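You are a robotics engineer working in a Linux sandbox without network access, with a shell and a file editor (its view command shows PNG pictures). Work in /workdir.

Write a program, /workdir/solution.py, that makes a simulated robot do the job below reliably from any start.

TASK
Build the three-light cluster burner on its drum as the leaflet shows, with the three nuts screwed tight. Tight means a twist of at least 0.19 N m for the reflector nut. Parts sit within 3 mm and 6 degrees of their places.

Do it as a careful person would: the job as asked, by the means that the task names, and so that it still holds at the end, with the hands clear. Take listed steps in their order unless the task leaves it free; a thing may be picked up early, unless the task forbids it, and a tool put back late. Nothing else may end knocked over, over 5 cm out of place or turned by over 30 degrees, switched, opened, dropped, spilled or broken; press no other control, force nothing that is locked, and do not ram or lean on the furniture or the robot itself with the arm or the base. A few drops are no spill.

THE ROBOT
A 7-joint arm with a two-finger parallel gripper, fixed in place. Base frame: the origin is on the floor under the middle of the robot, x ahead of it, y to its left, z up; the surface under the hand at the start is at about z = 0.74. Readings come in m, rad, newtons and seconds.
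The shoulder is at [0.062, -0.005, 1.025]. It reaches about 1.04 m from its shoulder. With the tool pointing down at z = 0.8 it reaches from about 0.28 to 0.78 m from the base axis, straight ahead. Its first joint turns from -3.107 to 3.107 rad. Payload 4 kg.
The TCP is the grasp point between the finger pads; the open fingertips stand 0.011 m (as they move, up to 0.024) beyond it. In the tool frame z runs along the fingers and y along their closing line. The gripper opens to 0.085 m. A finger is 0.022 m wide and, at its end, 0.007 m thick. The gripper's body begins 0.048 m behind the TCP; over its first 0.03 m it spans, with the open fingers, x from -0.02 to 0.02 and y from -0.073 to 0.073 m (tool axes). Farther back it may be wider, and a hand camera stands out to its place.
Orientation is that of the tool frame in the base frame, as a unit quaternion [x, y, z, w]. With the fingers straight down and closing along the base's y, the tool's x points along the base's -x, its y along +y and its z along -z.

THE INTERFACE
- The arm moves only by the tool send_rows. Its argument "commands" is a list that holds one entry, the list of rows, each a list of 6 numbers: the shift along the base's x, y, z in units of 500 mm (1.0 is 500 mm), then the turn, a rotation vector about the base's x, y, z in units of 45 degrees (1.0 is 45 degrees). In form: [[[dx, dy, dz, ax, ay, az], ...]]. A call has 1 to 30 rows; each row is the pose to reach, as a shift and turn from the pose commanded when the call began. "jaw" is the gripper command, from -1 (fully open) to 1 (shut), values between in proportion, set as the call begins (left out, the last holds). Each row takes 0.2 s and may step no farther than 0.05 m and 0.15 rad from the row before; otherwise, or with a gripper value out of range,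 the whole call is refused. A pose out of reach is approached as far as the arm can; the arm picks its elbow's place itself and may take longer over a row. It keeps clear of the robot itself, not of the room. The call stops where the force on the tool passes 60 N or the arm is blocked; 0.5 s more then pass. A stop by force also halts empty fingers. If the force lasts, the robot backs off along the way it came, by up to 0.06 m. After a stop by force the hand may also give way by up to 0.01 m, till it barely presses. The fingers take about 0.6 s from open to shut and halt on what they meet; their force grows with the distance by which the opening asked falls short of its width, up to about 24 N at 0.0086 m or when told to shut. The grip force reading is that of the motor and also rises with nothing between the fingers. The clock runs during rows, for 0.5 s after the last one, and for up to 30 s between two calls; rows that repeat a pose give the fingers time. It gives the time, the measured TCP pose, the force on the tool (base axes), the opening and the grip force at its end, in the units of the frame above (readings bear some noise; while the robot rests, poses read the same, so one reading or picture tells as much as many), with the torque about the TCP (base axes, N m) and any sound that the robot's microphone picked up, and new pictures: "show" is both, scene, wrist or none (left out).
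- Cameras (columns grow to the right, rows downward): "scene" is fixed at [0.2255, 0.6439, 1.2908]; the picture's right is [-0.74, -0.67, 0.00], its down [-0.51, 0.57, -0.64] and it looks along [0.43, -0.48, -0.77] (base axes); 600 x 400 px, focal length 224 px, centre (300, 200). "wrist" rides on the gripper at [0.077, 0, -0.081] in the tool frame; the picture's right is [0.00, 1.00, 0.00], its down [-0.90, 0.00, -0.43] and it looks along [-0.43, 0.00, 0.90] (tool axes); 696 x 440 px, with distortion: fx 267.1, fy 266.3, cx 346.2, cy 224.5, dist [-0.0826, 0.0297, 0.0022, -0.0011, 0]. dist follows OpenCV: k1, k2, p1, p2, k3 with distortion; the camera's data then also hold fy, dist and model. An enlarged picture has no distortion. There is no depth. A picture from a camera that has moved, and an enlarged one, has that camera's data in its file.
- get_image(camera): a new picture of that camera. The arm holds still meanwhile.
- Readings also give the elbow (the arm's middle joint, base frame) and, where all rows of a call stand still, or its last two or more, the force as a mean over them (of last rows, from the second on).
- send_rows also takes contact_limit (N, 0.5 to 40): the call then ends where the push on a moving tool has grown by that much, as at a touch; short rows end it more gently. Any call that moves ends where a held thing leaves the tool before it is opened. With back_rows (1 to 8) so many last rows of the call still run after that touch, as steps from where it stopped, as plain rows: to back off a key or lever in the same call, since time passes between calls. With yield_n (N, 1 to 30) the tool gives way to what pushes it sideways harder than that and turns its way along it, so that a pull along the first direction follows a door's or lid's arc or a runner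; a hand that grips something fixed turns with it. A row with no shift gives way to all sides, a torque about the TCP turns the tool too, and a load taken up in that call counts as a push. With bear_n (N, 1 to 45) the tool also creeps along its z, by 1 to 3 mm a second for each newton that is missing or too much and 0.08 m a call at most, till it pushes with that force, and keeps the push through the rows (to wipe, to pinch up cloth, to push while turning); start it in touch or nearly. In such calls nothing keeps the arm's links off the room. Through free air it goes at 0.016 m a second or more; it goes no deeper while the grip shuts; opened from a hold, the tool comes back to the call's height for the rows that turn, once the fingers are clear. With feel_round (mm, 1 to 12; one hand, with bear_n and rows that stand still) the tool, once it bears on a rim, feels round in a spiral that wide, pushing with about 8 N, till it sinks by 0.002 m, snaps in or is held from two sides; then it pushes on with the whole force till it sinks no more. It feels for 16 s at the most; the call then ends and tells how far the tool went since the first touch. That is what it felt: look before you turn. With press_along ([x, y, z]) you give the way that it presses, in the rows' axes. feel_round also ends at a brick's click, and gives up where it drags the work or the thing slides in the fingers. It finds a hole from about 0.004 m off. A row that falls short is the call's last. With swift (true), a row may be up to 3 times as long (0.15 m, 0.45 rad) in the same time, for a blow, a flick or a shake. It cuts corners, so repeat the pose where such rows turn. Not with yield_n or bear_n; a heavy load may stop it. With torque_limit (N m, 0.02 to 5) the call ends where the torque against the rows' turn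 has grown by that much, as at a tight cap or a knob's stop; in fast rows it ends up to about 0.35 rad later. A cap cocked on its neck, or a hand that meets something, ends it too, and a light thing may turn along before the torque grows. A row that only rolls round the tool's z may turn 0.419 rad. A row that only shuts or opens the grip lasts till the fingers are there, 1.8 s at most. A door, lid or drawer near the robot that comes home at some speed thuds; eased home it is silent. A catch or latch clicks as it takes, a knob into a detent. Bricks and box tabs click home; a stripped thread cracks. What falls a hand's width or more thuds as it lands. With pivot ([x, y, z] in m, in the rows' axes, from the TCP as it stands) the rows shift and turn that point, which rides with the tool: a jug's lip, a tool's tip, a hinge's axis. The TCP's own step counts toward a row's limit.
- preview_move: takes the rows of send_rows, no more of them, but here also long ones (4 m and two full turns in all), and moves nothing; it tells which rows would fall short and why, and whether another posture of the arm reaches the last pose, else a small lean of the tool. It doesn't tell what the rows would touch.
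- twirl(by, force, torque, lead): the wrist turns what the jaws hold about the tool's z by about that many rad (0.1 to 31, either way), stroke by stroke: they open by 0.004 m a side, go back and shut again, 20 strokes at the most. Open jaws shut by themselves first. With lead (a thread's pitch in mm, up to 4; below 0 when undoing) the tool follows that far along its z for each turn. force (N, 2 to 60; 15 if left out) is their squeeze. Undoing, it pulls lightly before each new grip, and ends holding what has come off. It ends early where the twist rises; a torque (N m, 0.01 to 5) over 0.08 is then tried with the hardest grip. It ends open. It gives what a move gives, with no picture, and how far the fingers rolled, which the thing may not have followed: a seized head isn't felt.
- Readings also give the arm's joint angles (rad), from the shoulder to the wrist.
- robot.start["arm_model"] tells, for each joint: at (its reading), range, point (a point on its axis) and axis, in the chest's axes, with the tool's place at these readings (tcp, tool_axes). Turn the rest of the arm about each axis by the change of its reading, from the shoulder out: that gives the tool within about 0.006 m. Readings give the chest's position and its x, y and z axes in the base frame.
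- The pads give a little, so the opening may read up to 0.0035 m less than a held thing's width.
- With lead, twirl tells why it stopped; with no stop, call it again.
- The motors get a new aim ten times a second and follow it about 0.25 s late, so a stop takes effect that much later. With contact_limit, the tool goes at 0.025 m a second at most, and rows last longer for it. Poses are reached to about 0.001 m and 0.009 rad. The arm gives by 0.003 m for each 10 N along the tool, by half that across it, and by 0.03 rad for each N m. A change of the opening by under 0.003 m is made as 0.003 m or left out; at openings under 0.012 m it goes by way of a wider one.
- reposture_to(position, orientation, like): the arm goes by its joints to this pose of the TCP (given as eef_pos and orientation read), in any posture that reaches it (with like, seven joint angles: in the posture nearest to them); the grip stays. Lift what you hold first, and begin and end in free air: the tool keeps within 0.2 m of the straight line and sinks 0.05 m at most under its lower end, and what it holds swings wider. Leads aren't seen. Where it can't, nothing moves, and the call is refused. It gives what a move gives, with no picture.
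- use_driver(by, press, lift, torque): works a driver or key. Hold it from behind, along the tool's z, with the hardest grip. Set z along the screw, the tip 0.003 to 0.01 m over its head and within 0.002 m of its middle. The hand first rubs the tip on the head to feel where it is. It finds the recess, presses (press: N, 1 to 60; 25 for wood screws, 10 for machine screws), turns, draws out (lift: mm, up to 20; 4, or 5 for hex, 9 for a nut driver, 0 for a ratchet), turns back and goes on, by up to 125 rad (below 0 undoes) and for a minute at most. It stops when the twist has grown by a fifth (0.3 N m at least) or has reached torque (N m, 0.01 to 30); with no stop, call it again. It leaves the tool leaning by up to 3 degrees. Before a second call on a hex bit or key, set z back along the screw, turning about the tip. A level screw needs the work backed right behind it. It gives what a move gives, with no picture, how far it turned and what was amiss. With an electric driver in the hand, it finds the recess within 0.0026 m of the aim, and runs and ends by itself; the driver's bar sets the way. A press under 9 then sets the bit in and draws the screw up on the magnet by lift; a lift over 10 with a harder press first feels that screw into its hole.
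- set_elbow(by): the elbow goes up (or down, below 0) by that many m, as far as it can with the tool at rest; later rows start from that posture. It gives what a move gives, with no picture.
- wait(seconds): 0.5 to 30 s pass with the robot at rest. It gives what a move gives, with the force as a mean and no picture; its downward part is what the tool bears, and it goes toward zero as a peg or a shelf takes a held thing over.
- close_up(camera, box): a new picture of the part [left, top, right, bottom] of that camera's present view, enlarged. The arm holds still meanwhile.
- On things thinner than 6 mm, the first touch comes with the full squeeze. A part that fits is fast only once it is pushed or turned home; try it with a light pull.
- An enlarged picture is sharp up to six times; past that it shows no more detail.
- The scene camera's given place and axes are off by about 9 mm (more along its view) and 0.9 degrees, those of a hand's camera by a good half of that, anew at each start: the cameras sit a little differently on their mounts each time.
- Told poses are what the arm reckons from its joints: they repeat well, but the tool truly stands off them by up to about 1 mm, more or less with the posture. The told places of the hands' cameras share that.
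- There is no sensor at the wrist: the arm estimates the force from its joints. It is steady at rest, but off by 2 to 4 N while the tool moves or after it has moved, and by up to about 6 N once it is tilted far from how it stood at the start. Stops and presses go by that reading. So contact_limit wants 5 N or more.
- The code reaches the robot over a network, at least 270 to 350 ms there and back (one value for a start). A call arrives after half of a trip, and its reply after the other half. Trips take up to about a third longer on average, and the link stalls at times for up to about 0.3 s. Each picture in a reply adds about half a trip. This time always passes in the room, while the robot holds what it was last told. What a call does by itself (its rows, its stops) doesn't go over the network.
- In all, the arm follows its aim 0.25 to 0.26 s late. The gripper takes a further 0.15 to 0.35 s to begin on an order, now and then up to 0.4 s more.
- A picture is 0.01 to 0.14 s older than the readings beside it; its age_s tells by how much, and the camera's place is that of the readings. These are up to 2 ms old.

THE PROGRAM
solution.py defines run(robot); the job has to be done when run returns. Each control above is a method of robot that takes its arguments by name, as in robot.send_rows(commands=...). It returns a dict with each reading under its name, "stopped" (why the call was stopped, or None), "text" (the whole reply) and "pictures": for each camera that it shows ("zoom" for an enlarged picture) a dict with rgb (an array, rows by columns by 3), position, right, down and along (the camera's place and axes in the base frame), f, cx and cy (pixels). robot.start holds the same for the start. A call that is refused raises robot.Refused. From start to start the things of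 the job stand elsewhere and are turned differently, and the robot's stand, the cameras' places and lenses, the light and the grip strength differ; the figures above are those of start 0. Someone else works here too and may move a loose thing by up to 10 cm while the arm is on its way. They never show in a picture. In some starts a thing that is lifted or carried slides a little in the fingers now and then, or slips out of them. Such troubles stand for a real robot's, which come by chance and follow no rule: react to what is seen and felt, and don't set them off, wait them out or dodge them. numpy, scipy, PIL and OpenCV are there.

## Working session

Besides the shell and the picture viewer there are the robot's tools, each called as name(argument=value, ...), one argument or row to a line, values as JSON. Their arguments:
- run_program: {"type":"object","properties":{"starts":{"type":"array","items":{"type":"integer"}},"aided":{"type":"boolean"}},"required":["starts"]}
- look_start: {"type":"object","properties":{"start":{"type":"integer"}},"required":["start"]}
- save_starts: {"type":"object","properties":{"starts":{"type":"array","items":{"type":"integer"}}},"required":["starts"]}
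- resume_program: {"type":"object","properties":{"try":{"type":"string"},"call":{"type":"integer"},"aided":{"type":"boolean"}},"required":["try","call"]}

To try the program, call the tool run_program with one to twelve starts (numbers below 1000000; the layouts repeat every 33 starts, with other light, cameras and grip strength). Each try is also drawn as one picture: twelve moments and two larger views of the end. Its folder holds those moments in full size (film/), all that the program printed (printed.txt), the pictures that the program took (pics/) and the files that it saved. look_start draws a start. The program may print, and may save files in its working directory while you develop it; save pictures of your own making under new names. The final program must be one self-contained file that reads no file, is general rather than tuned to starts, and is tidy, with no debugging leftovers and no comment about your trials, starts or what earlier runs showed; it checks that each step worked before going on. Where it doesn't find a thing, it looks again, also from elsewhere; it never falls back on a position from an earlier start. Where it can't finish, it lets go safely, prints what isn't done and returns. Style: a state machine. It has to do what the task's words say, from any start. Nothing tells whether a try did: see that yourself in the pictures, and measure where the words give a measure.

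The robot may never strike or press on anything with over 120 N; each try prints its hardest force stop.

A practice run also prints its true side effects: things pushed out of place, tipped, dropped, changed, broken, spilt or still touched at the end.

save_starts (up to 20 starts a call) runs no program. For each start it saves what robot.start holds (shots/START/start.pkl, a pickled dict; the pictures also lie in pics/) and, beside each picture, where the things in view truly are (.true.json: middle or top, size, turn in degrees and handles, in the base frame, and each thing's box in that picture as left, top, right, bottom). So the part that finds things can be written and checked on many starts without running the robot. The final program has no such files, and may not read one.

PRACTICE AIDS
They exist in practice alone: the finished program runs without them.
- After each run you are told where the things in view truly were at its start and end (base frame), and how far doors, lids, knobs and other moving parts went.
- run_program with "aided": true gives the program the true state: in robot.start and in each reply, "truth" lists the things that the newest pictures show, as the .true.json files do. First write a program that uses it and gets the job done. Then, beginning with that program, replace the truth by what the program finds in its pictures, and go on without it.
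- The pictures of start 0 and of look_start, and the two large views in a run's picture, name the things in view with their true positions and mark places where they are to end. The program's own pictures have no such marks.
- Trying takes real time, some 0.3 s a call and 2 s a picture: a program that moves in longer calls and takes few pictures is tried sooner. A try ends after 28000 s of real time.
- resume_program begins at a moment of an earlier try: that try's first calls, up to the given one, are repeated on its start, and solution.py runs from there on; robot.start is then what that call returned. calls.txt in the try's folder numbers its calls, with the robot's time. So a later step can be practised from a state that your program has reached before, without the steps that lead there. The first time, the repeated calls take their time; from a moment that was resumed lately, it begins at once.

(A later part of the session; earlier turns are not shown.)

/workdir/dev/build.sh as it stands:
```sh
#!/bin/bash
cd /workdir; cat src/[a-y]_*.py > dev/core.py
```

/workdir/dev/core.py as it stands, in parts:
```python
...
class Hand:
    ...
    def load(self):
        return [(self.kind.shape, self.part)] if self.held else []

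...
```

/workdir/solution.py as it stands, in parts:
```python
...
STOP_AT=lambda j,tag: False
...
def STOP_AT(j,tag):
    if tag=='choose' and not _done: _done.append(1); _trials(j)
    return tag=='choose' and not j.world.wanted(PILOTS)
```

```bash
cd /workdir && python - <<'E'
import pickle
D=pickle.load(open('runs/031_start61/views.pkl','rb'))
for d in D:
    if d['truth'] and d['n']<300:
        v=[(x['centre'],x['tilt']) for x in d['truth'] if 'nozzle' in x['name'] and x['centre'][2]<0.8]
        if v: print(d['n'],d['tag'],v)
E
sed -n '/approach n 21[0-9]/,/pick n 2[34]/p' runs/031_start61/log.txt | cut -c1-260 | head -40; sed -n '/^22[0-9] \|^23[0-9] /p' runs/039_start132/calls.txt | tr '\n' ';'
```

```text
5 survey [([0.529, 0.029, 0.766], 0), ([0.593, 0.169, 0.766], 0), ([0.504, 0.142, 0.766], 0)]
7 survey [([0.529, 0.029, 0.766], 0), ([0.593, 0.169, 0.766], 0), ([0.504, 0.142, 0.766], 0)]
9 survey [([0.529, 0.029, 0.766], 0), ([0.593, 0.169, 0.766], 0), ([0.504, 0.142, 0.766], 0)]
11 survey [([0.529, 0.029, 0.766], 0), ([0.593, 0.169, 0.766], 0), ([0.504, 0.142, 0.766], 0)]
13 survey [([0.529, 0.029, 0.766], 0), ([0.593, 0.169, 0.766], 0), ([0.504, 0.142, 0.766], 0)]
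15 survey [([0.529, 0.029, 0.766], 0), ([0.593, 0.169, 0.766], 0), ([0.504, 0.142, 0.766], 0)]
17 survey [([0.529, 0.029, 0.766], 0), ([0.593, 0.169, 0.766], 0), ([0.504, 0.142, 0.766], 0)]
19 survey [([0.529, 0.029, 0.766], 0), ([0.593, 0.169, 0.766], 0), ([0.504, 0.142, 0.766], 0)]
21 survey [([0.529, 0.029, 0.766], 0), ([0.593, 0.169, 0.766], 0), ([0.504, 0.142, 0.766], 0)]
23 survey [([0.529, 0.029, 0.766], 0), ([0.593, 0.169, 0.766], 0), ([0.504, 0.142, 0.766], 0)]
25 survey [([0.529, 0.029, 0.766], 0), ([0.593, 0.169, 0.766], 0), ([0.504, 0.142, 0.766], 0)]
27 survey [([0.529, 0.029, 0.766], 0), ([0.593, 0.169, 0.766], 0), ([0.504, 0.142, 0.766], 0)]
29 survey [([0.529, 0.029, 0.766], 0), ([0.593, 0.169, 0.766], 0), ([0.504, 0.142, 0.766], 0)]
31 find_drum [([0.529, 0.029, 0.766], 0), ([0.593, 0.169, 0.766], 0), ([0.504, 0.142, 0.766], 0)]
33 find_drum [([0.529, 0.029, 0.766], 0), ([0.593, 0.169, 0.766], 0), ([0.504, 0.142, 0.766], 0)]
35 find_drum [([0.529, 0.029, 0.766], 0), ([0.593, 0.169, 0.766], 0), ([0.504, 0.142, 0.766], 0)]
37 find_drum [([0.529, 0.029, 0.766], 0), ([0.593, 0.169, 0.766], 0), ([0.504, 0.142, 0.766], 0)]
39 find_drum [([0.529, 0.029, 0.766], 0), ([0.593, 0.169, 0.766], 0), ([0.504, 0.142, 0.766], 0)]
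41 find_drum [([0.529, 0.029, 0.766], 0), ([0.593, 0.169, 0.766], 0), ([0.504, 0.142, 0.766], 0)]
43 find_drum [([0.529, 0.029, 0.766], 0), ([0.593, 0.169, 0.766], 0), ([0.504, 0.142, 0.766], 0)]
45 approach [([0.529, 0.029, 0.766], 0), ([0.593, 0.169, 0.766], 0), ([0.504, 0.142, 0.766], 0)]
54 carry [([0.529, 0.029, 0.766], 0), ([0.593, 0.169, 0.766], 0), ([0.504, 0.142, 0.766], 0)]
62 check [([0.529, 0.029, 0.766], 0), ([0.593, 0.169, 0.766], 0), ([0.504, 0.142, 0.766], 0)]
64 approach [([0.529, 0.029, 0.766], 0), ([0.593, 0.169, 0.766], 0), ([0.504, 0.142, 0.766], 0)]
73 carry [([0.529, 0.029, 0.766], 0), ([0.593, 0.169, 0.766], 0), ([0.504, 0.142, 0.766], 0)]
80 check [([0.529, 0.029, 0.766], 0), ([0.593, 0.169, 0.766], 0), ([0.504, 0.142, 0.766], 0)]
82 approach [([0.529, 0.029, 0.766], 0), ([0.593, 0.169, 0.766], 0), ([0.504, 0.142, 0.766], 0)]
90 park [([0.529, 0.029, 0.766], 0), ([0.593, 0.169, 0.766], 0), ([0.504, 0.142, 0.766], 0)]
99 approach [([0.529, 0.029, 0.766], 0), ([0.593, 0.169, 0.766], 0), ([0.504, 0.142, 0.766], 0)]
108 carry [([0.529, 0.029, 0.766], 0), ([0.593, 0.169, 0.766], 0), ([0.504, 0.142, 0.766], 0)]
116 check [([0.529, 0.029, 0.766], 0), ([0.593, 0.169, 0.766], 0), ([0.504, 0.142, 0.766], 0)]
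118 approach [([0.529, 0.029, 0.766], 0), ([0.593, 0.169, 0.766], 0), ([0.504, 0.142, 0.766], 0)]
127 carry [([0.529, 0.029, 0.766], 0), ([0.593, 0.169, 0.766], 0), ([0.504, 0.142, 0.766], 0)]
135 check [([0.529, 0.029, 0.766], 0), ([0.593, 0.169, 0.766], 0), ([0.504, 0.142, 0.766], 0)]
137 approach [([0.529, 0.029, 0.766], 0), ([0.593, 0.169, 0.766], 0), ([0.504, 0.142, 0.766], 0)]
144 carry [([0.529, 0.029, 0.766], 0), ([0.593, 0.169, 0.766], 0), ([0.504, 0.142, 0.766], 0)]
159 check [([0.529, 0.029, 0.766], 0), ([0.593, 0.169, 0.766], 0), ([0.504, 0.142, 0.766], 0)]
161 approach [([0.529, 0.029, 0.766], 0), ([0.593, 0.169, 0.766], 0), ([0.504, 0.142, 0.766], 0)]
169 carry [([0.529, 0.029, 0.766], 0), ([0.593, 0.169, 0.766], 0), ([0.504, 0.142, 0.766], 0)]
185 check [([0.529, 0.029, 0.766], 0), ([0.593, 0.169, 0.766], 0), ([0.504, 0.142, 0.766], 0)]
187 approach [([0.529, 0.029, 0.766], 0), ([0.593, 0.169, 0.766], 0), ([0.504, 0.142, 0.766], 0)]
194 carry [([0.529, 0.029, 0.766], 0), ([0.593, 0.169, 0.766], 0), ([0.504, 0.142, 0.766], 0)]
210 check [([0.529, 0.029, 0.766], 0), ([0.593, 0.169, 0.766], 0), ([0.504, 0.142, 0.766], 0)]
213 approach [([0.529, 0.029, 0.766], 0), ([0.593, 0.169, 0.766], 0), ([0.504, 0.142, 0.766], 0)]
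222 carry [([0.529, 0.029, 0.766], 0), ([0.593, 0.169, 0.766], 0), ([0.504, 0.142, 0.766], 0)]
231 check [([0.529, 0.029, 0.766], 0), ([0.593, 0.169, 0.766], 0), ([0.504, 0.142, 0.766], 0)]
233 approach [([0.572, 0.074, 0.759], 94), ([0.593, 0.169, 0.766], 0), ([0.504, 0.142, 0.766], 0)]
236 search [([0.556, 0.123, 0.759], 94), ([0.593, 0.169, 0.766], 0), ([0.504, 0.142, 0.766], 0)]
238 take_stock [([0.556, 0.123, 0.759], 94), ([0.593, 0.169, 0.766], 0), ([0.504, 0.142, 0.766], 0)]
240 approach [([0.556, 0.123, 0.759], 94), ([0.593, 0.169, 0.766], 0), ([0.504, 0.142, 0.766], 0)]
249 carry [([0.556, 0.123, 0.759], 94), ([0.593, 0.169, 0.766], 0)]
257 check [([0.556, 0.123, 0.759], 94), ([0.593, 0.169, 0.766], 0)]
259 approach [([0.556, 0.123, 0.759], 94), ([0.593, 0.169, 0.766], 0)]
268 carry [([0.556, 0.123, 0.759], 94)]
276 check [([0.556, 0.123, 0.759], 94)]
278 approach [([0.556, 0.123, 0.759], 94)]
approach n 210 t1079  
   observe 7s gone 4 [('nozzle', [504, 143, 766], '', 0.65, ''), ('pilot ', [468, 72, 758], 'tilt88', 0.62, ''), ('nozzle', [530, 29, 766], '', 0.56, ''), ('mantle', [628, 121, 770], '', 0.48, '')] [-2.5, 1.7, 0.1]
pick n 213 t1091 [0.5, 0.5, -0.2, 2.3, 1.3, 0.7, 0.6] pilot tube at [467.7, 72.2, 757.8] lean 56 tilt -32 open 32 cost 0.4
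   lower {'step': 0.004} short -0.0 xy [0.1, -0.2] F [1.7, -0.4, -1.1]
carry n 220 t1111  
   locate_held ([-0.0, -0.5, 0.8], [0.3, 0.3, 0.0], np.float64(0.75), 'open', 18.1)
   locate_burner ([0.1, -0.3, 0.0], -0.6, 0.8)
insert n 222 t1117 [0.3, 0.6, -0.5, 2.2, -0.4, -0.6, 0.5] 
   lower {} short 2.0 xy [0.4, 0.0] F [-0.2, -0.6, 3.3]
step_back n 229 t1134  
check n 230 t1137  
   locate_burner ([-0.3, 0.4, 0.0], 0.6, 0.53)
   height_on_seat (-0.4, 0.68)
choose n 231 t1137 [0.3, 0.7, -0.4, 2.1, -0.4, -0.6, 0.5] 
approach n 231 t1137  
   observe 4s gone 1 [] []
   RETRY a part is not where it was
search n 233 t1143  
take_stock n 236 t1152  mount [-1.1, 2.8, 3.3] drum [583.6, 383.2, 739.9] boards [([545.0, 121.0], [135.0, 139.0]), ([520.7, 642.3], [135.0, 139.9])]
   observe 6s gone 5 [('nozzle', [504, 143, 766], '', 0.81, ''), ('nozzle', [593, 170, 766], '', 0.82, ''), ('mantle', [616, 57, 770], '', 0.82, ''), ('mantle', [625, 121, 770], '', 0.8, ''), ('mantle', [580, 226, 770], '', 0.68, ''), ('nozzle', [556, 124, 759
   observe 2s gone 2 [('nozzle', [504, 142, 766], '', 0.8, ''), ('nozzle', [556, 124, 759], 'tilt94', 0.63, '')] None
choose n 238 t1161 [1.1, 0.2, 0.7, 1.7, -0.1, 1.1, 0.1] 
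approach n 238 t1161  
   observe 0s gone 1 [('nozzle', [504, 143, 766], '', 0.78, '')] [-0.2, 0.6, -0.0]
pick n 240 t1168 [0.8, 0.3, 0.6, 2.1, -0.4, 0.5, 0.4] nozzle at [504.1, 143.1, 765.9] lean 0 tilt 0 open 32 cost 0.1
220 1057.0 s send_rows;221 1057.3 s close_up;222 1059.8 s send_rows;223 1061.2 s send_rows;224 1062.6 s send_rows;225 1064.0 s send_rows;226 1070.9 s send_rows;227 1072.7 s send_rows;228 1074.1 s send_rows;229 1076.2 s send_rows;230 1076.5 s close_up;231 1081.7 s send_rows;232 1082.0 s close_up;233 1088.6 s send_rows;234 1091.0 s send_rows;235 1100.0 s reposture_to;236 1102.4 s send_rows;237 1102.7 s close_up;238 1121.6 s send_rows;239 1122.0 s close_up;
```

```bash
cd /workdir && dev/build.sh && cp dev/core.py solution.py && python -c "import solution; print('ok')"; awk 'length>120' solution.py; grep -c "truth\|pickle\|STOP_AT" solution.py; tail -3 solution.py
```

```text
ok
0

def run(robot):
    Job(robot).run()
```

run_program(
  starts=[1980,1981,1991,1994,1999,2001],
)

```text
start 1980: the program ran to its end; ended at 1369 s after 331 calls; force stops 0; side effects: none; picture: runs/042_start1980/film.png
truly, at the start (base frame, m): cluster drum middle [0.461, 0.368, 0.78], turned -86.0 degrees; spacer sleeve middle [0.341, 0.652, 0.76], turned -16.0 degrees; clay nozzle middle [0.371, 0.165, 0.766], turned -2.0 degrees; round mantle middle [0.456, 0.18, 0.77], turned 107.0 degrees; spacer sleeve middle [0.381, 0.612, 0.76], turned -151.0 degrees; clay nozzle middle [0.317, -0.005, 0.766], turned -147.0 degrees; round mantle middle [0.309, 0.213, 0.77], turned 124.0 degrees; spacer sleeve middle [0.379, 0.573, 0.76], turned -175.0 degrees; clay nozzle middle [0.404, 0.019, 0.766], turned 126.0 degrees; round mantle middle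 [0.569, -0.107, 0.753], turned -108.0 degrees; enamel reflector middle [0.512, 0.579, 0.762], turned 5.0 degrees; pilot tube middle [0.483, 0.737, 0.797], turned -86.0 degrees; reflector nut middle [0.355, 0.2, 0.756], turned -90.0 degrees; reflector nut middle [0.328, 0.137, 0.756], turned 102.0 degrees; reflector nut middle [0.539, 0.225, 0.756], turned 112.0 degrees; cluster burner parts board middle [0.445, 0.12, 0.745], turned -90.0 degrees
truly, at the end (base frame, m): cluster drum middle [0.461, 0.368, 0.78], turned -86.0 degrees; round mantle middle [0.504, 0.372, 0.855], turned 122.0 degrees; round mantle middle [0.433, 0.407, 0.855], turned 164.0 degrees; round mantle middle [0.437, 0.327, 0.855], turned 31.0 degrees; enamel reflector middle [0.458, 0.369, 0.806], turned 33.0 degrees; pilot tube middle [0.458, 0.368, 0.809], turned -107.0 degrees; reflector nut middle [0.437, 0.327, 0.804], turned -24.0 degrees; reflector nut middle [0.432, 0.406, 0.804], turned 144.0 degrees; reflector nut middle [0.504, 0.371, 0.804], turned 118.0 degrees; cluster burner parts board middle [0.445, 0.12, 0.745], turned -90.0 degrees; cluster burner parts board middle [0.449, 0.64, 0.757], turned -86.0 degrees
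The burner is built.

start 1981: the program ran to its end; ended at 1326 s after 332 calls; force stops 0; side effects: none; picture: runs/042_start1981/film.png
truly, at the start (base frame, m): cluster drum middle [0.427, 0.431, 0.78], turned -18.0 degrees; spacer sleeve middle [0.379, 0.846, 0.75], turned 176.0 degrees; clay nozzle middle [0.412, 0.061, 0.766], turned 179.0 degrees; round mantle middle [0.524, 0.268, 0.77], turned 25.0 degrees; spacer sleeve middle [0.307, 0.774, 0.76], turned 42.0 degrees; clay nozzle middle [0.44, 0.192, 0.766], turned 85.0 degrees; round mantle middle [0.485, 0.167, 0.77], turned -167.0 degrees; spacer sleeve middle [0.307, 0.66, 0.76], turned -144.0 degrees; clay nozzle middle [0.312, 0.164, 0.766], turned 92.0 degrees; round mantle middle [0.579, 0.115, 0.77], turned -60.0 degrees; enamel reflector middle [0.428, 0.672, 0.762], turned -81.0 degrees; pilot tube middle [0.485, 0.785, 0.797], turned -90.0 degrees; reflector nut middle [0.364, 0.077, 0.756], turned -119.0 degrees; reflector nut middle [0.318, 0.073, 0.756], turned 95.0 degrees; reflector nut middle [0.47, 0.259, 0.756], turned -86.0 degrees; cluster burner parts board middle [0.441, 0.162, 0.745], turned -88.0 degrees
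truly, at the end (base frame, m): cluster drum middle [0.427, 0.431, 0.78], turned -18.0 degrees; clay nozzle middle [0.441, 0.472, 0.828], turned -146.0 degrees; round mantle middle [0.441, 0.472, 0.855], turned 43.0 degrees; clay nozzle middle [0.381, 0.419, 0.828], turned 121.0 degrees; round mantle middle [0.457, 0.394, 0.855], turned -108.0 degrees; clay nozzle middle [0.457, 0.394, 0.828], turned 152.0 degrees; round mantle middle [0.381, 0.419, 0.855], turned -25.0 degrees; enamel reflector middle [0.426, 0.428, 0.806], turned -138.0 degrees; pilot tube middle [0.426, 0.428, 0.809], turned -104.0 degrees; reflector nut middle [0.457, 0.394, 0.804], turned -57.0 degrees; reflector nut middle [0.44, 0.472, 0.804], turned 104.0 degrees; reflector nut middle [0.381, 0.419, 0.804], turned -72.0 degrees; cluster burner parts board middle [0.441, 0.162, 0.745], turned -88.0 degrees; cluster burner parts board middle [0.445, 0.69, 0.757], turned -90.0 degrees
The burner is built.

start 1991: the program ran to its end; ended at 1388 s after 361 calls; force stops 0; side effects: none; picture: runs/042_start1991/film.png
truly, at the start (base frame, m): cluster drum middle [0.598, 0.376, 0.78], turned -21.0 degrees; spacer sleeve middle [0.576, 0.748, 0.76], turned 173.0 degrees; clay nozzle middle [0.498, -0.008, 0.766], turned 160.0 degrees; round mantle middle [0.359, -0.044, 0.753], turned -68.0 degrees; spacer sleeve middle [0.428, 0.608, 0.76], turned -166.0 degrees; clay nozzle middle [0.425, 0.221, 0.766], turned 103.0 degrees; round mantle middle [0.625, 0.146, 0.77], turned 0.0 degrees; spacer sleeve middle [0.511, 0.647, 0.76], turned -153.0 degrees; clay nozzle middle [0.477, 0.126, 0.766], turned -161.0 degrees; round mantle middle [0.665, -0.011, 0.77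], turned -128.0 degrees; enamel reflector middle [0.613, 0.581, 0.762], turned -10.0 degrees; pilot tube middle [0.615, 0.74, 0.797], turned -94.0 degrees; reflector nut middle [0.419, 0.085, 0.756], turned -91.0 degrees; reflector nut middle [0.56, 0.165, 0.756], turned -176.0 degrees; reflector nut middle [0.462, 0.18, 0.756], turned 33.0 degrees; cluster burner parts board middle [0.545, 0.12, 0.745], turned -90.0 degrees
truly, at the end (base frame, m): cluster drum middle [0.599, 0.377, 0.78], turned -21.0 degrees; round mantle middle [0.553, 0.367, 0.855], turned 20.0 degrees; round mantle middle [0.614, 0.417, 0.855], turned 22.0 degrees; round mantle middle [0.627, 0.338, 0.855], turned -131.0 degrees; enamel reflector middle [0.598, 0.374, 0.806], turned -20.0 degrees; pilot tube middle [0.598, 0.373, 0.809], turned -110.0 degrees; reflector nut middle [0.614, 0.416, 0.804], turned -80.0 degrees; reflector nut middle [0.627, 0.338, 0.804], turned 147.0 degrees; reflector nut middle [0.552, 0.366, 0.804], turned -27.0 degrees; cluster burner parts board middle [0.568, 0.648, 0.757], turned -94.0 degrees; cluster burner parts board middle [0.545, 0.12, 0.745], turned -90.0 degrees; cluster burner leaflet middle [0.897, 0.423, 0.873], turned -92.0 degrees
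mantle: a mantle was put down for now
The burner is built.

start 1994: the program ran to its end; ended at 1309 s after 328 calls; force stops 0; side effects: none; picture: runs/042_start1994/film.png
truly, at the start (base frame, m): cluster drum middle [0.56, 0.31, 0.78], turned 178.0 degrees; spacer sleeve middle [0.511, 0.655, 0.76], turned -77.0 degrees; clay nozzle middle [0.56, 0.172, 0.766], turned 157.0 degrees; round mantle middle [0.548, 0.101, 0.77], turned -107.0 degrees; spacer sleeve middle [0.444, 0.552, 0.76], turned -60.0 degrees; clay nozzle middle [0.469, 0.042, 0.766], turned -17.0 degrees; round mantle middle [0.452, -0.058, 0.77], turned -102.0 degrees; spacer sleeve middle [0.422, 0.488, 0.76], turned -115.0 degrees; clay nozzle middle [0.417, 0.138, 0.766], turned 18.0 degrees; round mantle middle [0.533, 0.033, 0.77], turned 19.0 degrees; enamel reflector middle [0.564, 0.518, 0.762], turned 13.0 degrees; pilot tube middle [0.565, 0.674, 0.797], turned -85.0 degrees; reflector nut middle [0.373, 0.157, 0.756], turned 101.0 degrees; reflector nut middle [0.373, 0.056, 0.756], turned -137.0 degrees; reflector nut middle [0.461, 0.107, 0.756], turned -42.0 degrees; cluster burner parts board middle [0.495, 0.07, 0.745], turned -90.0 degrees
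truly, at the end (base frame, m): cluster drum middle [0.56, 0.311, 0.78], turned 178.0 degrees; round mantle middle [0.521, 0.339, 0.855], turned -103.0 degrees; round mantle middle [0.559, 0.268, 0.855], turned -55.0 degrees; clay nozzle middle [0.521, 0.339, 0.828], turned 9.0 degrees; round mantle middle [0.601, 0.336, 0.855], turned 48.0 degrees; enamel reflector middle [0.56, 0.313, 0.806], turned 59.0 degrees; pilot tube middle [0.56, 0.314, 0.809], turned -105.0 degrees; reflector nut middle [0.558, 0.268, 0.804], turned 119.0 degrees; reflector nut middle [0.521, 0.338, 0.804], turned -138.0 degrees; reflector nut middle [0.601, 0.335, 0.804], turned -33.0 degrees; cluster burner parts board middle [0.533, 0.576, 0.757], turned -85.0 degrees; cluster burner parts board middle [0.495, 0.07, 0.745], turned -90.0 degrees; cluster burner leaflet middle [0.865, 0.311, 0.873], turned -72.0 degrees
The burner is built.

start 1999: the program ran to its end; ended at 1370 s after 359 calls; force stops 0; side effects: none; picture: runs/042_start1999/film.png
truly, at the start (base frame, m): cluster drum middle [0.513, 0.329, 0.78], turned -177.0 degrees; spacer sleeve middle [0.441, 0.689, 0.76], turned -165.0 degrees; clay nozzle middle [0.428, 0.139, 0.766], turned 1.0 degrees; round mantle middle [0.611, 0.168, 0.77], turned 164.0 degrees; spacer sleeve middle [0.367, 0.59, 0.76], turned 139.0 degrees; clay nozzle middle [0.49, 0.027, 0.766], turned 101.0 degrees; round mantle middle [0.494, 0.092, 0.77], turned 33.0 degrees; spacer sleeve middle [0.389, 0.488, 0.76], turned -153.0 degrees; clay nozzle middle [0.51, 0.144, 0.766], turned -18.0 degrees; round mantle middle [0.621, -0.107, 0.753], turned 158.0 degrees; enamel reflector middle [0.523, 0.516, 0.762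], turned 15.0 degrees; pilot tube middle [0.52, 0.685, 0.797], turned -86.0 degrees; reflector nut middle [0.447, 0.026, 0.756], turned -47.0 degrees; reflector nut middle [0.373, -0.044, 0.756], turned 78.0 degrees; reflector nut middle [0.358, 0.009, 0.756], turned 144.0 degrees; cluster burner parts board middle [0.495, 0.07, 0.745], turned -90.0 degrees
truly, at the end (base frame, m): cluster drum middle [0.513, 0.329, 0.78], turned -177.0 degrees; round mantle middle [0.552, 0.358, 0.855], turned -176.0 degrees; round mantle middle [0.472, 0.355, 0.855], turned 42.0 degrees; round mantle middle [0.514, 0.287, 0.855], turned 43.0 degrees; enamel reflector middle [0.513, 0.333, 0.806], turned 62.0 degrees; pilot tube middle [0.513, 0.332, 0.809], turned -101.0 degrees; reflector nut middle [0.552, 0.357, 0.804], turned -15.0 degrees; reflector nut middle [0.472, 0.354, 0.804], turned 115.0 degrees; reflector nut middle [0.515, 0.287, 0.804], turned 176.0 degrees; cluster burner parts board middle [0.487, 0.588, 0.757], turned -86.0 degrees; cluster burner parts board middle [0.495, 0.07, 0.745], turned -90.0 degrees; cluster burner leaflet middle [0.8, 0.235, 0.873], turned -97.0 degrees
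spacer sleeve: a part is not where it was
mantle: a mantle was put down for now
The burner is built.

start 2001: the program ran to its end; ended at 1392 s after 344 calls; force stops 0; side effects: none; picture: runs/042_start2001/film.png
truly, at the start (base frame, m): cluster drum middle [0.509, 0.447, 0.78], turned 92.0 degrees; spacer sleeve middle [0.363, 0.824, 0.76], turned 15.0 degrees; clay nozzle middle [0.416, 0.274, 0.766], turned -10.0 degrees; round mantle middle [0.523, 0.24, 0.77], turned 25.0 degrees; spacer sleeve middle [0.371, 0.587, 0.76], turned 15.0 degrees; clay nozzle middle [0.467, 0.273, 0.766], turned 139.0 degrees; round mantle middle [0.461, 0.21, 0.77], turned -158.0 degrees; spacer sleeve middle [0.324, 0.622, 0.76], turned 158.0 degrees; clay nozzle middle [0.416, 0.217, 0.766], turned 39.0 degrees; round mantle middle [0.517, 0.053, 0.77], turned 103.0 degrees; enamel reflector middle [0.467, 0.624, 0.762], turned 89.0 degrees; pilot tube middle [0.485, 0.785, 0.797], turned -90.0 degrees; reflector nut middle [0.44, 0.104, 0.756], turned -85.0 degrees; reflector nut middle [0.399, 0.168, 0.756], turned -143.0 degrees; reflector nut middle [0.333, 0.047, 0.756], turned -62.0 degrees; cluster burner parts board middle [0.444, 0.17, 0.745], turned -88.0 degrees
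truly, at the end (base frame, m): cluster drum middle [0.509, 0.447, 0.78], turned 92.0 degrees; clay nozzle middle [0.534, 0.488, 0.828], turned -7.0 degrees; round mantle middle [0.536, 0.409, 0.855], turned 76.0 degrees; clay nozzle middle [0.466, 0.446, 0.828], turned 153.0 degrees; round mantle middle [0.466, 0.446, 0.855], turned -144.0 degrees; clay nozzle middle [0.536, 0.408, 0.828], turned 101.0 degrees; round mantle middle [0.534, 0.488, 0.855], turned 141.0 degrees; enamel reflector middle [0.512, 0.448, 0.806], turned 92.0 degrees; pilot tube middle [0.512, 0.447, 0.809], turned -113.0 degrees; reflector nut middle [0.466, 0.445, 0.804], turned -72.0 degrees; reflector nut middle [0.536, 0.408, 0.804], turned -102.0 degrees; reflector nut middle [0.533, 0.488, 0.804], turned -34.0 degrees; cluster burner parts board middle [0.445, 0.69, 0.757], turned -90.0 degrees; cluster burner leaflet middle [0.767, 0.388, 0.873], turned -77.0 degrees; cluster burner parts board middle [0.444, 0.17, 0.745], turned -88.0 degrees
nut: the fingers did not close on the part
The burner is built.
```

```bash
cd /workdir && md5sum solution.py dev/core.py && wc -l solution.py && ls
```

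```text
26bd02dd88dfcefc1381dfd92663b1a6  solution.py
26bd02dd88dfcefc1381dfd92663b1a6  dev/core.py
1816 solution.py
dev
final_ends.png
m.png
m2.png
pics
runs
setbacks_132.png
setbacks_707.png
shots
solution.py
src
start0
tab.py
tmp
```

run_program(
  starts=[2003,2004,2007,2008,2010,2011],
)

```text
start 2003: the program ran to its end; ended at 1863 s after 390 calls; force stops 0; side effects: none; picture: runs/043_start2003/film.png
truly, at the start (base frame, m): cluster drum middle [0.47, 0.319, 0.78], turned 93.0 degrees; spacer sleeve middle [0.404, 0.752, 0.75], turned -9.0 degrees; clay nozzle middle [0.398, 0.114, 0.766], turned 41.0 degrees; round mantle middle [0.449, 0.105, 0.77], turned -90.0 degrees; spacer sleeve middle [0.415, 0.477, 0.76], turned -134.0 degrees; clay nozzle middle [0.507, 0.154, 0.766], turned 84.0 degrees; round mantle middle [0.575, 0.094, 0.77], turned 167.0 degrees; spacer sleeve middle [0.377, 0.678, 0.76], turned -85.0 degrees; clay nozzle middle [0.423, 0.022, 0.766], turned 71.0 degrees; round mantle middle [0.544, -0.04, 0.77], turned 148.0 degrees; enamel reflector middle [0.539, 0.569, 0.762], turned 1.0 degrees; pilot tube middle [0.533, 0.678, 0.797], turned -92.0 degrees; reflector nut middle [0.444, -0.034, 0.756], turned 34.0 degrees; reflector nut middle [0.381, 0.023, 0.756], turned -102.0 degrees; reflector nut middle [0.471, 0.025, 0.756], turned 62.0 degrees; cluster burner parts board middle [0.523, 0.082, 0.745], turned -92.0 degrees
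truly, at the end (base frame, m): cluster drum middle [0.47, 0.319, 0.78], turned 93.0 degrees; round mantle middle [0.498, 0.281, 0.855], turned -40.0 degrees; round mantle middle [0.495, 0.36, 0.855], turned -165.0 degrees; round mantle middle [0.427, 0.317, 0.855], turned -161.0 degrees; enamel reflector middle [0.473, 0.319, 0.806], turned -27.0 degrees; pilot tube middle [0.473, 0.32, 0.809], turned -115.0 degrees; reflector nut middle [0.427, 0.317, 0.804], turned 92.0 degrees; reflector nut middle [0.498, 0.281, 0.804], turned -32.0 degrees; reflector nut middle [0.494, 0.36, 0.804], turned 83.0 degrees; cluster burner parts board middle [0.49, 0.585, 0.757], turned -92.0 degrees; cluster burner parts board middle [0.523, 0.082, 0.745], turned -92.0 degrees
nut: it sits too high
nut: no twist was felt
nut: it sits too high
mantle: a part is not where it was
The burner is built.

start 2004: the program ran to its end; ended at 1417 s after 360 calls; force stops 0; side effects: none; picture: runs/043_start2004/film.png
truly, at the start (base frame, m): cluster drum middle [0.473, 0.469, 0.78], turned -103.0 degrees; spacer sleeve middle [0.609, 0.768, 0.75], turned -96.0 degrees; clay nozzle middle [0.489, 0.307, 0.766], turned 81.0 degrees; round mantle middle [0.539, 0.312, 0.77], turned 50.0 degrees; spacer sleeve middle [0.316, 0.851, 0.76], turned 32.0 degrees; clay nozzle middle [0.307, 0.29, 0.766], turned -59.0 degrees; round mantle middle [0.339, 0.219, 0.77], turned 156.0 degrees; spacer sleeve middle [0.321, 0.631, 0.76], turned -59.0 degrees; clay nozzle middle [0.431, 0.18, 0.766], turned 105.0 degrees; round mantle middle [0.578, 0.127, 0.77], turned 113.0 degrees; enamel reflector middle [0.444, 0.725, 0.762], turned -16.0 degrees; pilot tube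 middle [0.485, 0.835, 0.797], turned -90.0 degrees; reflector nut middle [0.375, 0.268, 0.756], turned 176.0 degrees; reflector nut middle [0.398, 0.223, 0.756], turned -163.0 degrees; reflector nut middle [0.382, 0.136, 0.756], turned 1.0 degrees; cluster burner parts board middle [0.445, 0.22, 0.745], turned -90.0 degrees
truly, at the end (base frame, m): cluster drum middle [0.473, 0.469, 0.78], turned -104.0 degrees; round mantle middle [0.515, 0.459, 0.855], turned 48.0 degrees; round mantle middle [0.438, 0.438, 0.855], turned 166.0 degrees; clay nozzle middle [0.515, 0.459, 0.828], turned 103.0 degrees; round mantle middle [0.457, 0.515, 0.855], turned 159.0 degrees; enamel reflector middle [0.471, 0.471, 0.806], turned 16.0 degrees; pilot tube middle [0.47, 0.47, 0.809], turned -103.0 degrees; reflector nut middle [0.457, 0.514, 0.804], turned 167.0 degrees; reflector nut middle [0.438, 0.437, 0.804], turned -158.0 degrees; reflector nut middle [0.515, 0.459, 0.804], turned 14.0 degrees; cluster burner parts board middle [0.445, 0.22, 0.745], turned -90.0 degrees; cluster burner parts board middle [0.445, 0.74, 0.757], turned -90.0 degrees
spacer sleeve: the fingers did not close on the part
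spacer sleeve: a spacer sleeve was put down for now
The burner is built.

start 2007: the program ran to its end; ended at 1488 s after 383 calls; force stops 0; side effects: none; picture: runs/043_start2007/film.png
truly, at the start (base frame, m): cluster drum middle [0.611, 0.367, 0.78], turned -80.0 degrees; spacer sleeve middle [0.646, 0.774, 0.76], turned -24.0 degrees; clay nozzle middle [0.533, 0.223, 0.766], turned -31.0 degrees; round mantle middle [0.658, 0.201, 0.77], turned -90.0 degrees; spacer sleeve middle [0.523, 0.613, 0.76], turned 132.0 degrees; clay nozzle middle [0.479, 0.093, 0.766], turned -70.0 degrees; round mantle middle [0.658, 0.121, 0.77], turned -90.0 degrees; spacer sleeve middle [0.502, 0.545, 0.76], turned -16.0 degrees; clay nozzle middle [0.525, -0.006, 0.766], turned -77.0 degrees; round mantle middle [0.666, -0.127, 0.753], turned -153.0 degrees; enamel reflector middle [0.672, 0.584, 0.762], turned 120.0 degrees; pilot tube middle [0.651, 0.737, 0.797], turned -95.0 degrees; reflector nut middle [0.457, 0.008, 0.756], turned 144.0 degrees; reflector nut middle [0.618, 0.191, 0.756], turned 87.0 degrees; reflector nut middle [0.543, 0.17, 0.756], turned -113.0 degrees
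truly, at the end (base frame, m): cluster drum middle [0.611, 0.368, 0.78], turned -80.0 degrees; round mantle middle [0.579, 0.403, 0.855], turned -116.0 degrees; round mantle middle [0.654, 0.376, 0.855], turned -69.0 degrees; round mantle middle [0.593, 0.325, 0.855], turned 170.0 degrees; enamel reflector middle [0.608, 0.368, 0.806], turned 160.0 degrees; pilot tube middle [0.609, 0.367, 0.809], turned -110.0 degrees; reflector nut middle [0.579, 0.402, 0.804], turned 135.0 degrees; reflector nut middle [0.653, 0.375, 0.804], turned 90.0 degrees; reflector nut middle [0.592, 0.324, 0.804], turned -111.0 degrees; cluster burner parts board middle [0.578, 0.122, 0.745], turned -90.0 degrees; cluster burner parts board middle [0.603, 0.646, 0.757], turned -95.0 degrees
spacer sleeve: the fingers have lost the part
spacer sleeve: a pilot tube was put down for now
mantle: a mantle was put down for now
The burner is built.

start 2008: the program ran to its end; ended at 1409 s after 350 calls; force stops 0; side effects: none; picture: runs/043_start2008/film.png
truly, at the start (base frame, m): cluster drum middle [0.581, 0.38, 0.78], turned 118.0 degrees; spacer sleeve middle [0.628, 0.772, 0.76], turned -4.0 degrees; clay nozzle middle [0.529, 0.029, 0.766], turned 93.0 degrees; round mantle middle [0.58, 0.225, 0.77], turned 116.0 degrees; spacer sleeve middle [0.412, 0.695, 0.76], turned 75.0 degrees; clay nozzle middle [0.593, 0.169, 0.766], turned 48.0 degrees; round mantle middle [0.625, 0.12, 0.77], turned -90.0 degrees; spacer sleeve middle [0.433, 0.594, 0.76], turned 24.0 degrees; clay nozzle middle [0.504, 0.142, 0.766], turned 20.0 degrees; round mantle middle [0.615, 0.056, 0.77], turned 145.0 degrees; enamel reflector middle [0.537, 0.597, 0.762],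 turned 176.0 degrees; pilot tube middle [0.565, 0.735, 0.797], turned -92.0 degrees; reflector nut middle [0.493, 0.21, 0.756], turned 3.0 degrees; reflector nut middle [0.456, -0.005, 0.756], turned 164.0 degrees; reflector nut middle [0.406, 0.17, 0.756], turned -169.0 degrees; cluster burner parts board middle [0.545, 0.12, 0.745], turned -90.0 degrees
truly, at the end (base frame, m): cluster drum middle [0.582, 0.38, 0.78], turned 117.0 degrees; round mantle middle [0.588, 0.428, 0.855], turned 131.0 degrees; round mantle middle [0.544, 0.361, 0.855], turned -63.0 degrees; round mantle middle [0.624, 0.358, 0.855], turned 137.0 degrees; enamel reflector middle [0.585, 0.382, 0.806], turned 117.0 degrees; pilot tube middle [0.585, 0.382, 0.809], turned -57.0 degrees; reflector nut middle [0.544, 0.361, 0.804], turned 12.0 degrees; reflector nut middle [0.623, 0.357, 0.804], turned 171.0 degrees; reflector nut middle [0.587, 0.428, 0.804], turned -161.0 degrees; cluster burner parts board middle [0.521, 0.642, 0.757], turned -92.0 degrees; cluster burner parts board middle [0.545, 0.12, 0.745], turned -90.0 degrees
spacer sleeve: a pilot tube was put down for now
The burner is built.

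start 2010: the program ran to its end; ended at 1422 s after 347 calls; force stops 0; side effects: none; picture: runs/043_start2010/film.png
truly, at the start (base frame, m): cluster drum middle [0.59, 0.324, 0.78], turned -124.0 degrees; spacer sleeve middle [0.505, 0.708, 0.76], turned 48.0 degrees; clay nozzle middle [0.523, -0.004, 0.766], turned -165.0 degrees; round mantle middle [0.409, 0.099, 0.77], turned 95.0 degrees; spacer sleeve middle [0.43, 0.618, 0.76], turned 19.0 degrees; clay nozzle middle [0.531, 0.03, 0.766], turned 173.0 degrees; round mantle middle [0.483, 0.116, 0.77], turned 52.0 degrees; spacer sleeve middle [0.463, 0.542, 0.76], turned 150.0 degrees; clay nozzle middle [0.407, 0.146, 0.766], turned 24.0 degrees; round mantle middle [0.664, -0.052, 0.77], turned 70.0 degrees; enamel reflector middle [0.583, 0.556, 0.762], turned -88.0 degrees; pilot tube middle [0.579, 0.691, 0.797], turned -88.0 degrees; reflector nut middle [0.403, -0.061, 0.753], turned 3.0 degrees; reflector nut middle [0.611, 0.109, 0.756], turned 140.0 degrees; reflector nut middle [0.557, 0.076, 0.756], turned 21.0 degrees; cluster burner parts board middle [0.545, 0.07, 0.745], turned -90.0 degrees
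truly, at the end (base frame, m): cluster drum middle [0.59, 0.324, 0.78], turned -125.0 degrees; round mantle middle [0.545, 0.306, 0.855], turned 108.0 degrees; round mantle middle [0.591, 0.373, 0.855], turned 77.0 degrees; round mantle middle [0.625, 0.301, 0.855], turned 84.0 degrees; enamel reflector middle [0.587, 0.326, 0.806], turned -125.0 degrees; pilot tube middle [0.587, 0.326, 0.809], turned -110.0 degrees; reflector nut middle [0.545, 0.306, 0.804], turned -169.0 degrees; reflector nut middle [0.59, 0.372, 0.804], turned 159.0 degrees; reflector nut middle [0.625, 0.3, 0.804], turned 16.0 degrees; cluster burner leaflet middle [0.832, 0.246, 0.873], turned -86.0 degrees; cluster burner parts board middle [0.542, 0.595, 0.757], turned -88.0 degrees; cluster burner parts board middle [0.545, 0.07, 0.745], turned -90.0 degrees
reflector: the fingers have lost the part
The burner is built.

start 2011: the program ran to its end; ended at 1289 s after 340 calls; force stops 0; side effects: none; picture: runs/043_start2011/film.png
truly, at the start (base frame, m): cluster drum middle [0.45, 0.341, 0.78], turned -75.0 degrees; spacer sleeve middle [0.584, 0.713, 0.76], turned 163.0 degrees; clay nozzle middle [0.467, 0.096, 0.766], turned 136.0 degrees; round mantle middle [0.531, 0.113, 0.77], turned -140.0 degrees; spacer sleeve middle [0.323, 0.664, 0.76], turned -120.0 degrees; clay nozzle middle [0.308, 0.09, 0.766], turned -95.0 degrees; round mantle middle [0.337, -0.057, 0.77], turned 131.0 degrees; spacer sleeve middle [0.401, 0.542, 0.76], turned -29.0 degrees; clay nozzle middle [0.398, 0.142, 0.766], turned 112.0 degrees; round mantle middle [0.431, -0.161, 0.753], turned -62.0 degrees; enamel reflector middle [0.524, 0.577, 0.762], turned 173.0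 degrees; pilot tube middle [0.501, 0.685, 0.797], turned -92.0 degrees; reflector nut middle [0.436, 0.011, 0.756], turned -156.0 degrees; reflector nut middle [0.386, -0.002, 0.756], turned 133.0 degrees; reflector nut middle [0.404, 0.095, 0.756], turned 90.0 degrees; cluster burner parts board middle [0.446, 0.067, 0.745], turned -90.0 degrees
truly, at the end (base frame, m): cluster drum middle [0.45, 0.341, 0.78], turned -75.0 degrees; round mantle middle [0.492, 0.352, 0.855], turned -114.0 degrees; round mantle middle [0.415, 0.373, 0.855], turned -130.0 degrees; round mantle middle [0.435, 0.296, 0.855], turned 29.0 degrees; enamel reflector middle [0.448, 0.34, 0.806], turned 164.0 degrees; pilot tube middle [0.447, 0.34, 0.809], turned -105.0 degrees; reflector nut middle [0.492, 0.351, 0.804], turned -135.0 degrees; reflector nut middle [0.415, 0.373, 0.804], turned -152.0 degrees; reflector nut middle [0.435, 0.295, 0.804], turned 60.0 degrees; cluster burner parts board middle [0.457, 0.592, 0.757], turned -92.0 degrees; cluster burner parts board middle [0.446, 0.067, 0.745], turned -90.0 degrees
The burner is built.
```

```bash
cd /workdir && md5sum solution.py && ls -d runs/042_* runs/043_* && python3 - <<'E'
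import glob
from PIL import Image, ImageDraw
ds=sorted(glob.glob('runs/042_*'))+sorted(glob.glob('runs/043_*'))
W,H=480,400
M=Image.new('RGB',(W*4,H*3))
for i,d in enumerate(ds):
    z=sorted(glob.glob(d+'/pics/*zoom*.png'))
    im=Image.open(z[-1]).convert('RGB'); print(d,z[-1],im.size)
    im.thumbnail((W,H))
    M.paste(im,((i%4)*W,(i//4)*H))
    ImageDraw.Draw(M).text(((i%4)*W+5,(i//4)*H+5),d[5:],fill=(255,255,0))
M.save('tmp/ends_42_43.png')
E
for d in runs/042_* runs/043_*; do echo "== $d"; cat $d/printed.txt; done; grep -n "put down for now\|have lost the part\|sits too high\|no twist was felt" solution.py
```

```text
26bd02dd88dfcefc1381dfd92663b1a6  solution.py
runs/042_start1980
runs/042_start1981
runs/042_start1991
runs/042_start1994
runs/042_start1999
runs/042_start2001
runs/043_start2003
runs/043_start2004
runs/043_start2007
runs/043_start2008
runs/043_start2010
runs/043_start2011
runs/042_start1980 runs/042_start1980/pics/374_zoom.png (696, 441)
runs/042_start1981 runs/042_start1981/pics/377_zoom.png (696, 441)
runs/042_start1991 runs/042_start1991/pics/406_zoom.png (696, 441)
runs/042_start1994 runs/042_start1994/pics/372_zoom.png (696, 441)
runs/042_start1999 runs/042_start1999/pics/406_zoom.png (696, 441)
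runs/042_start2001 runs/042_start2001/pics/388_zoom.png (696, 441)
runs/043_start2003 runs/043_start2003/pics/441_zoom.png (696, 441)
runs/043_start2004 runs/043_start2004/pics/407_zoom.png (696, 441)
runs/043_start2007 runs/043_start2007/pics/432_zoom.png (696, 441)
runs/043_start2008 runs/043_start2008/pics/395_zoom.png (696, 441)
runs/043_start2010 runs/043_start2010/pics/396_zoom.png (696, 441)
runs/043_start2011 runs/043_start2011/pics/386_zoom.png (696, 441)
== runs/042_start1980
The burner is built.
== runs/042_start1981
The burner is built.
== runs/042_start1991
mantle: a mantle was put down for now
The burner is built.
== runs/042_start1994
The burner is built.
== runs/042_start1999
spacer sleeve: a part is not where it was
mantle: a mantle was put down for now
The burner is built.
== runs/042_start2001
nut: the fingers did not close on the part
The burner is built.
== runs/043_start2003
nut: it sits too high
nut: no twist was felt
nut: it sits too high
mantle: a part is not where it was
The burner is built.
== runs/043_start2004
spacer sleeve: the fingers did not close on the part
spacer sleeve: a spacer sleeve was put down for now
The burner is built.
== runs/043_start2007
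spacer sleeve: the fingers have lost the part
spacer sleeve: a pilot tube was put down for now
mantle: a mantle was put down for now
The burner is built.
== runs/043_start2008
spacer sleeve: a pilot tube was put down for now
The burner is built.
== runs/043_start2010
reflector: the fingers have lost the part
The burner is built.
== runs/043_start2011
The burner is built.
1611:        return self.retry(self.search, "the fingers have lost the part")
1629:        return self.retry(self.choose, f"a {kind.name} was put down for now")
1757:                    return self.retry(self.regrip_nut, "no twist was felt")
1764:            return self.retry(self.regrip_nut, "it sits too high")
```

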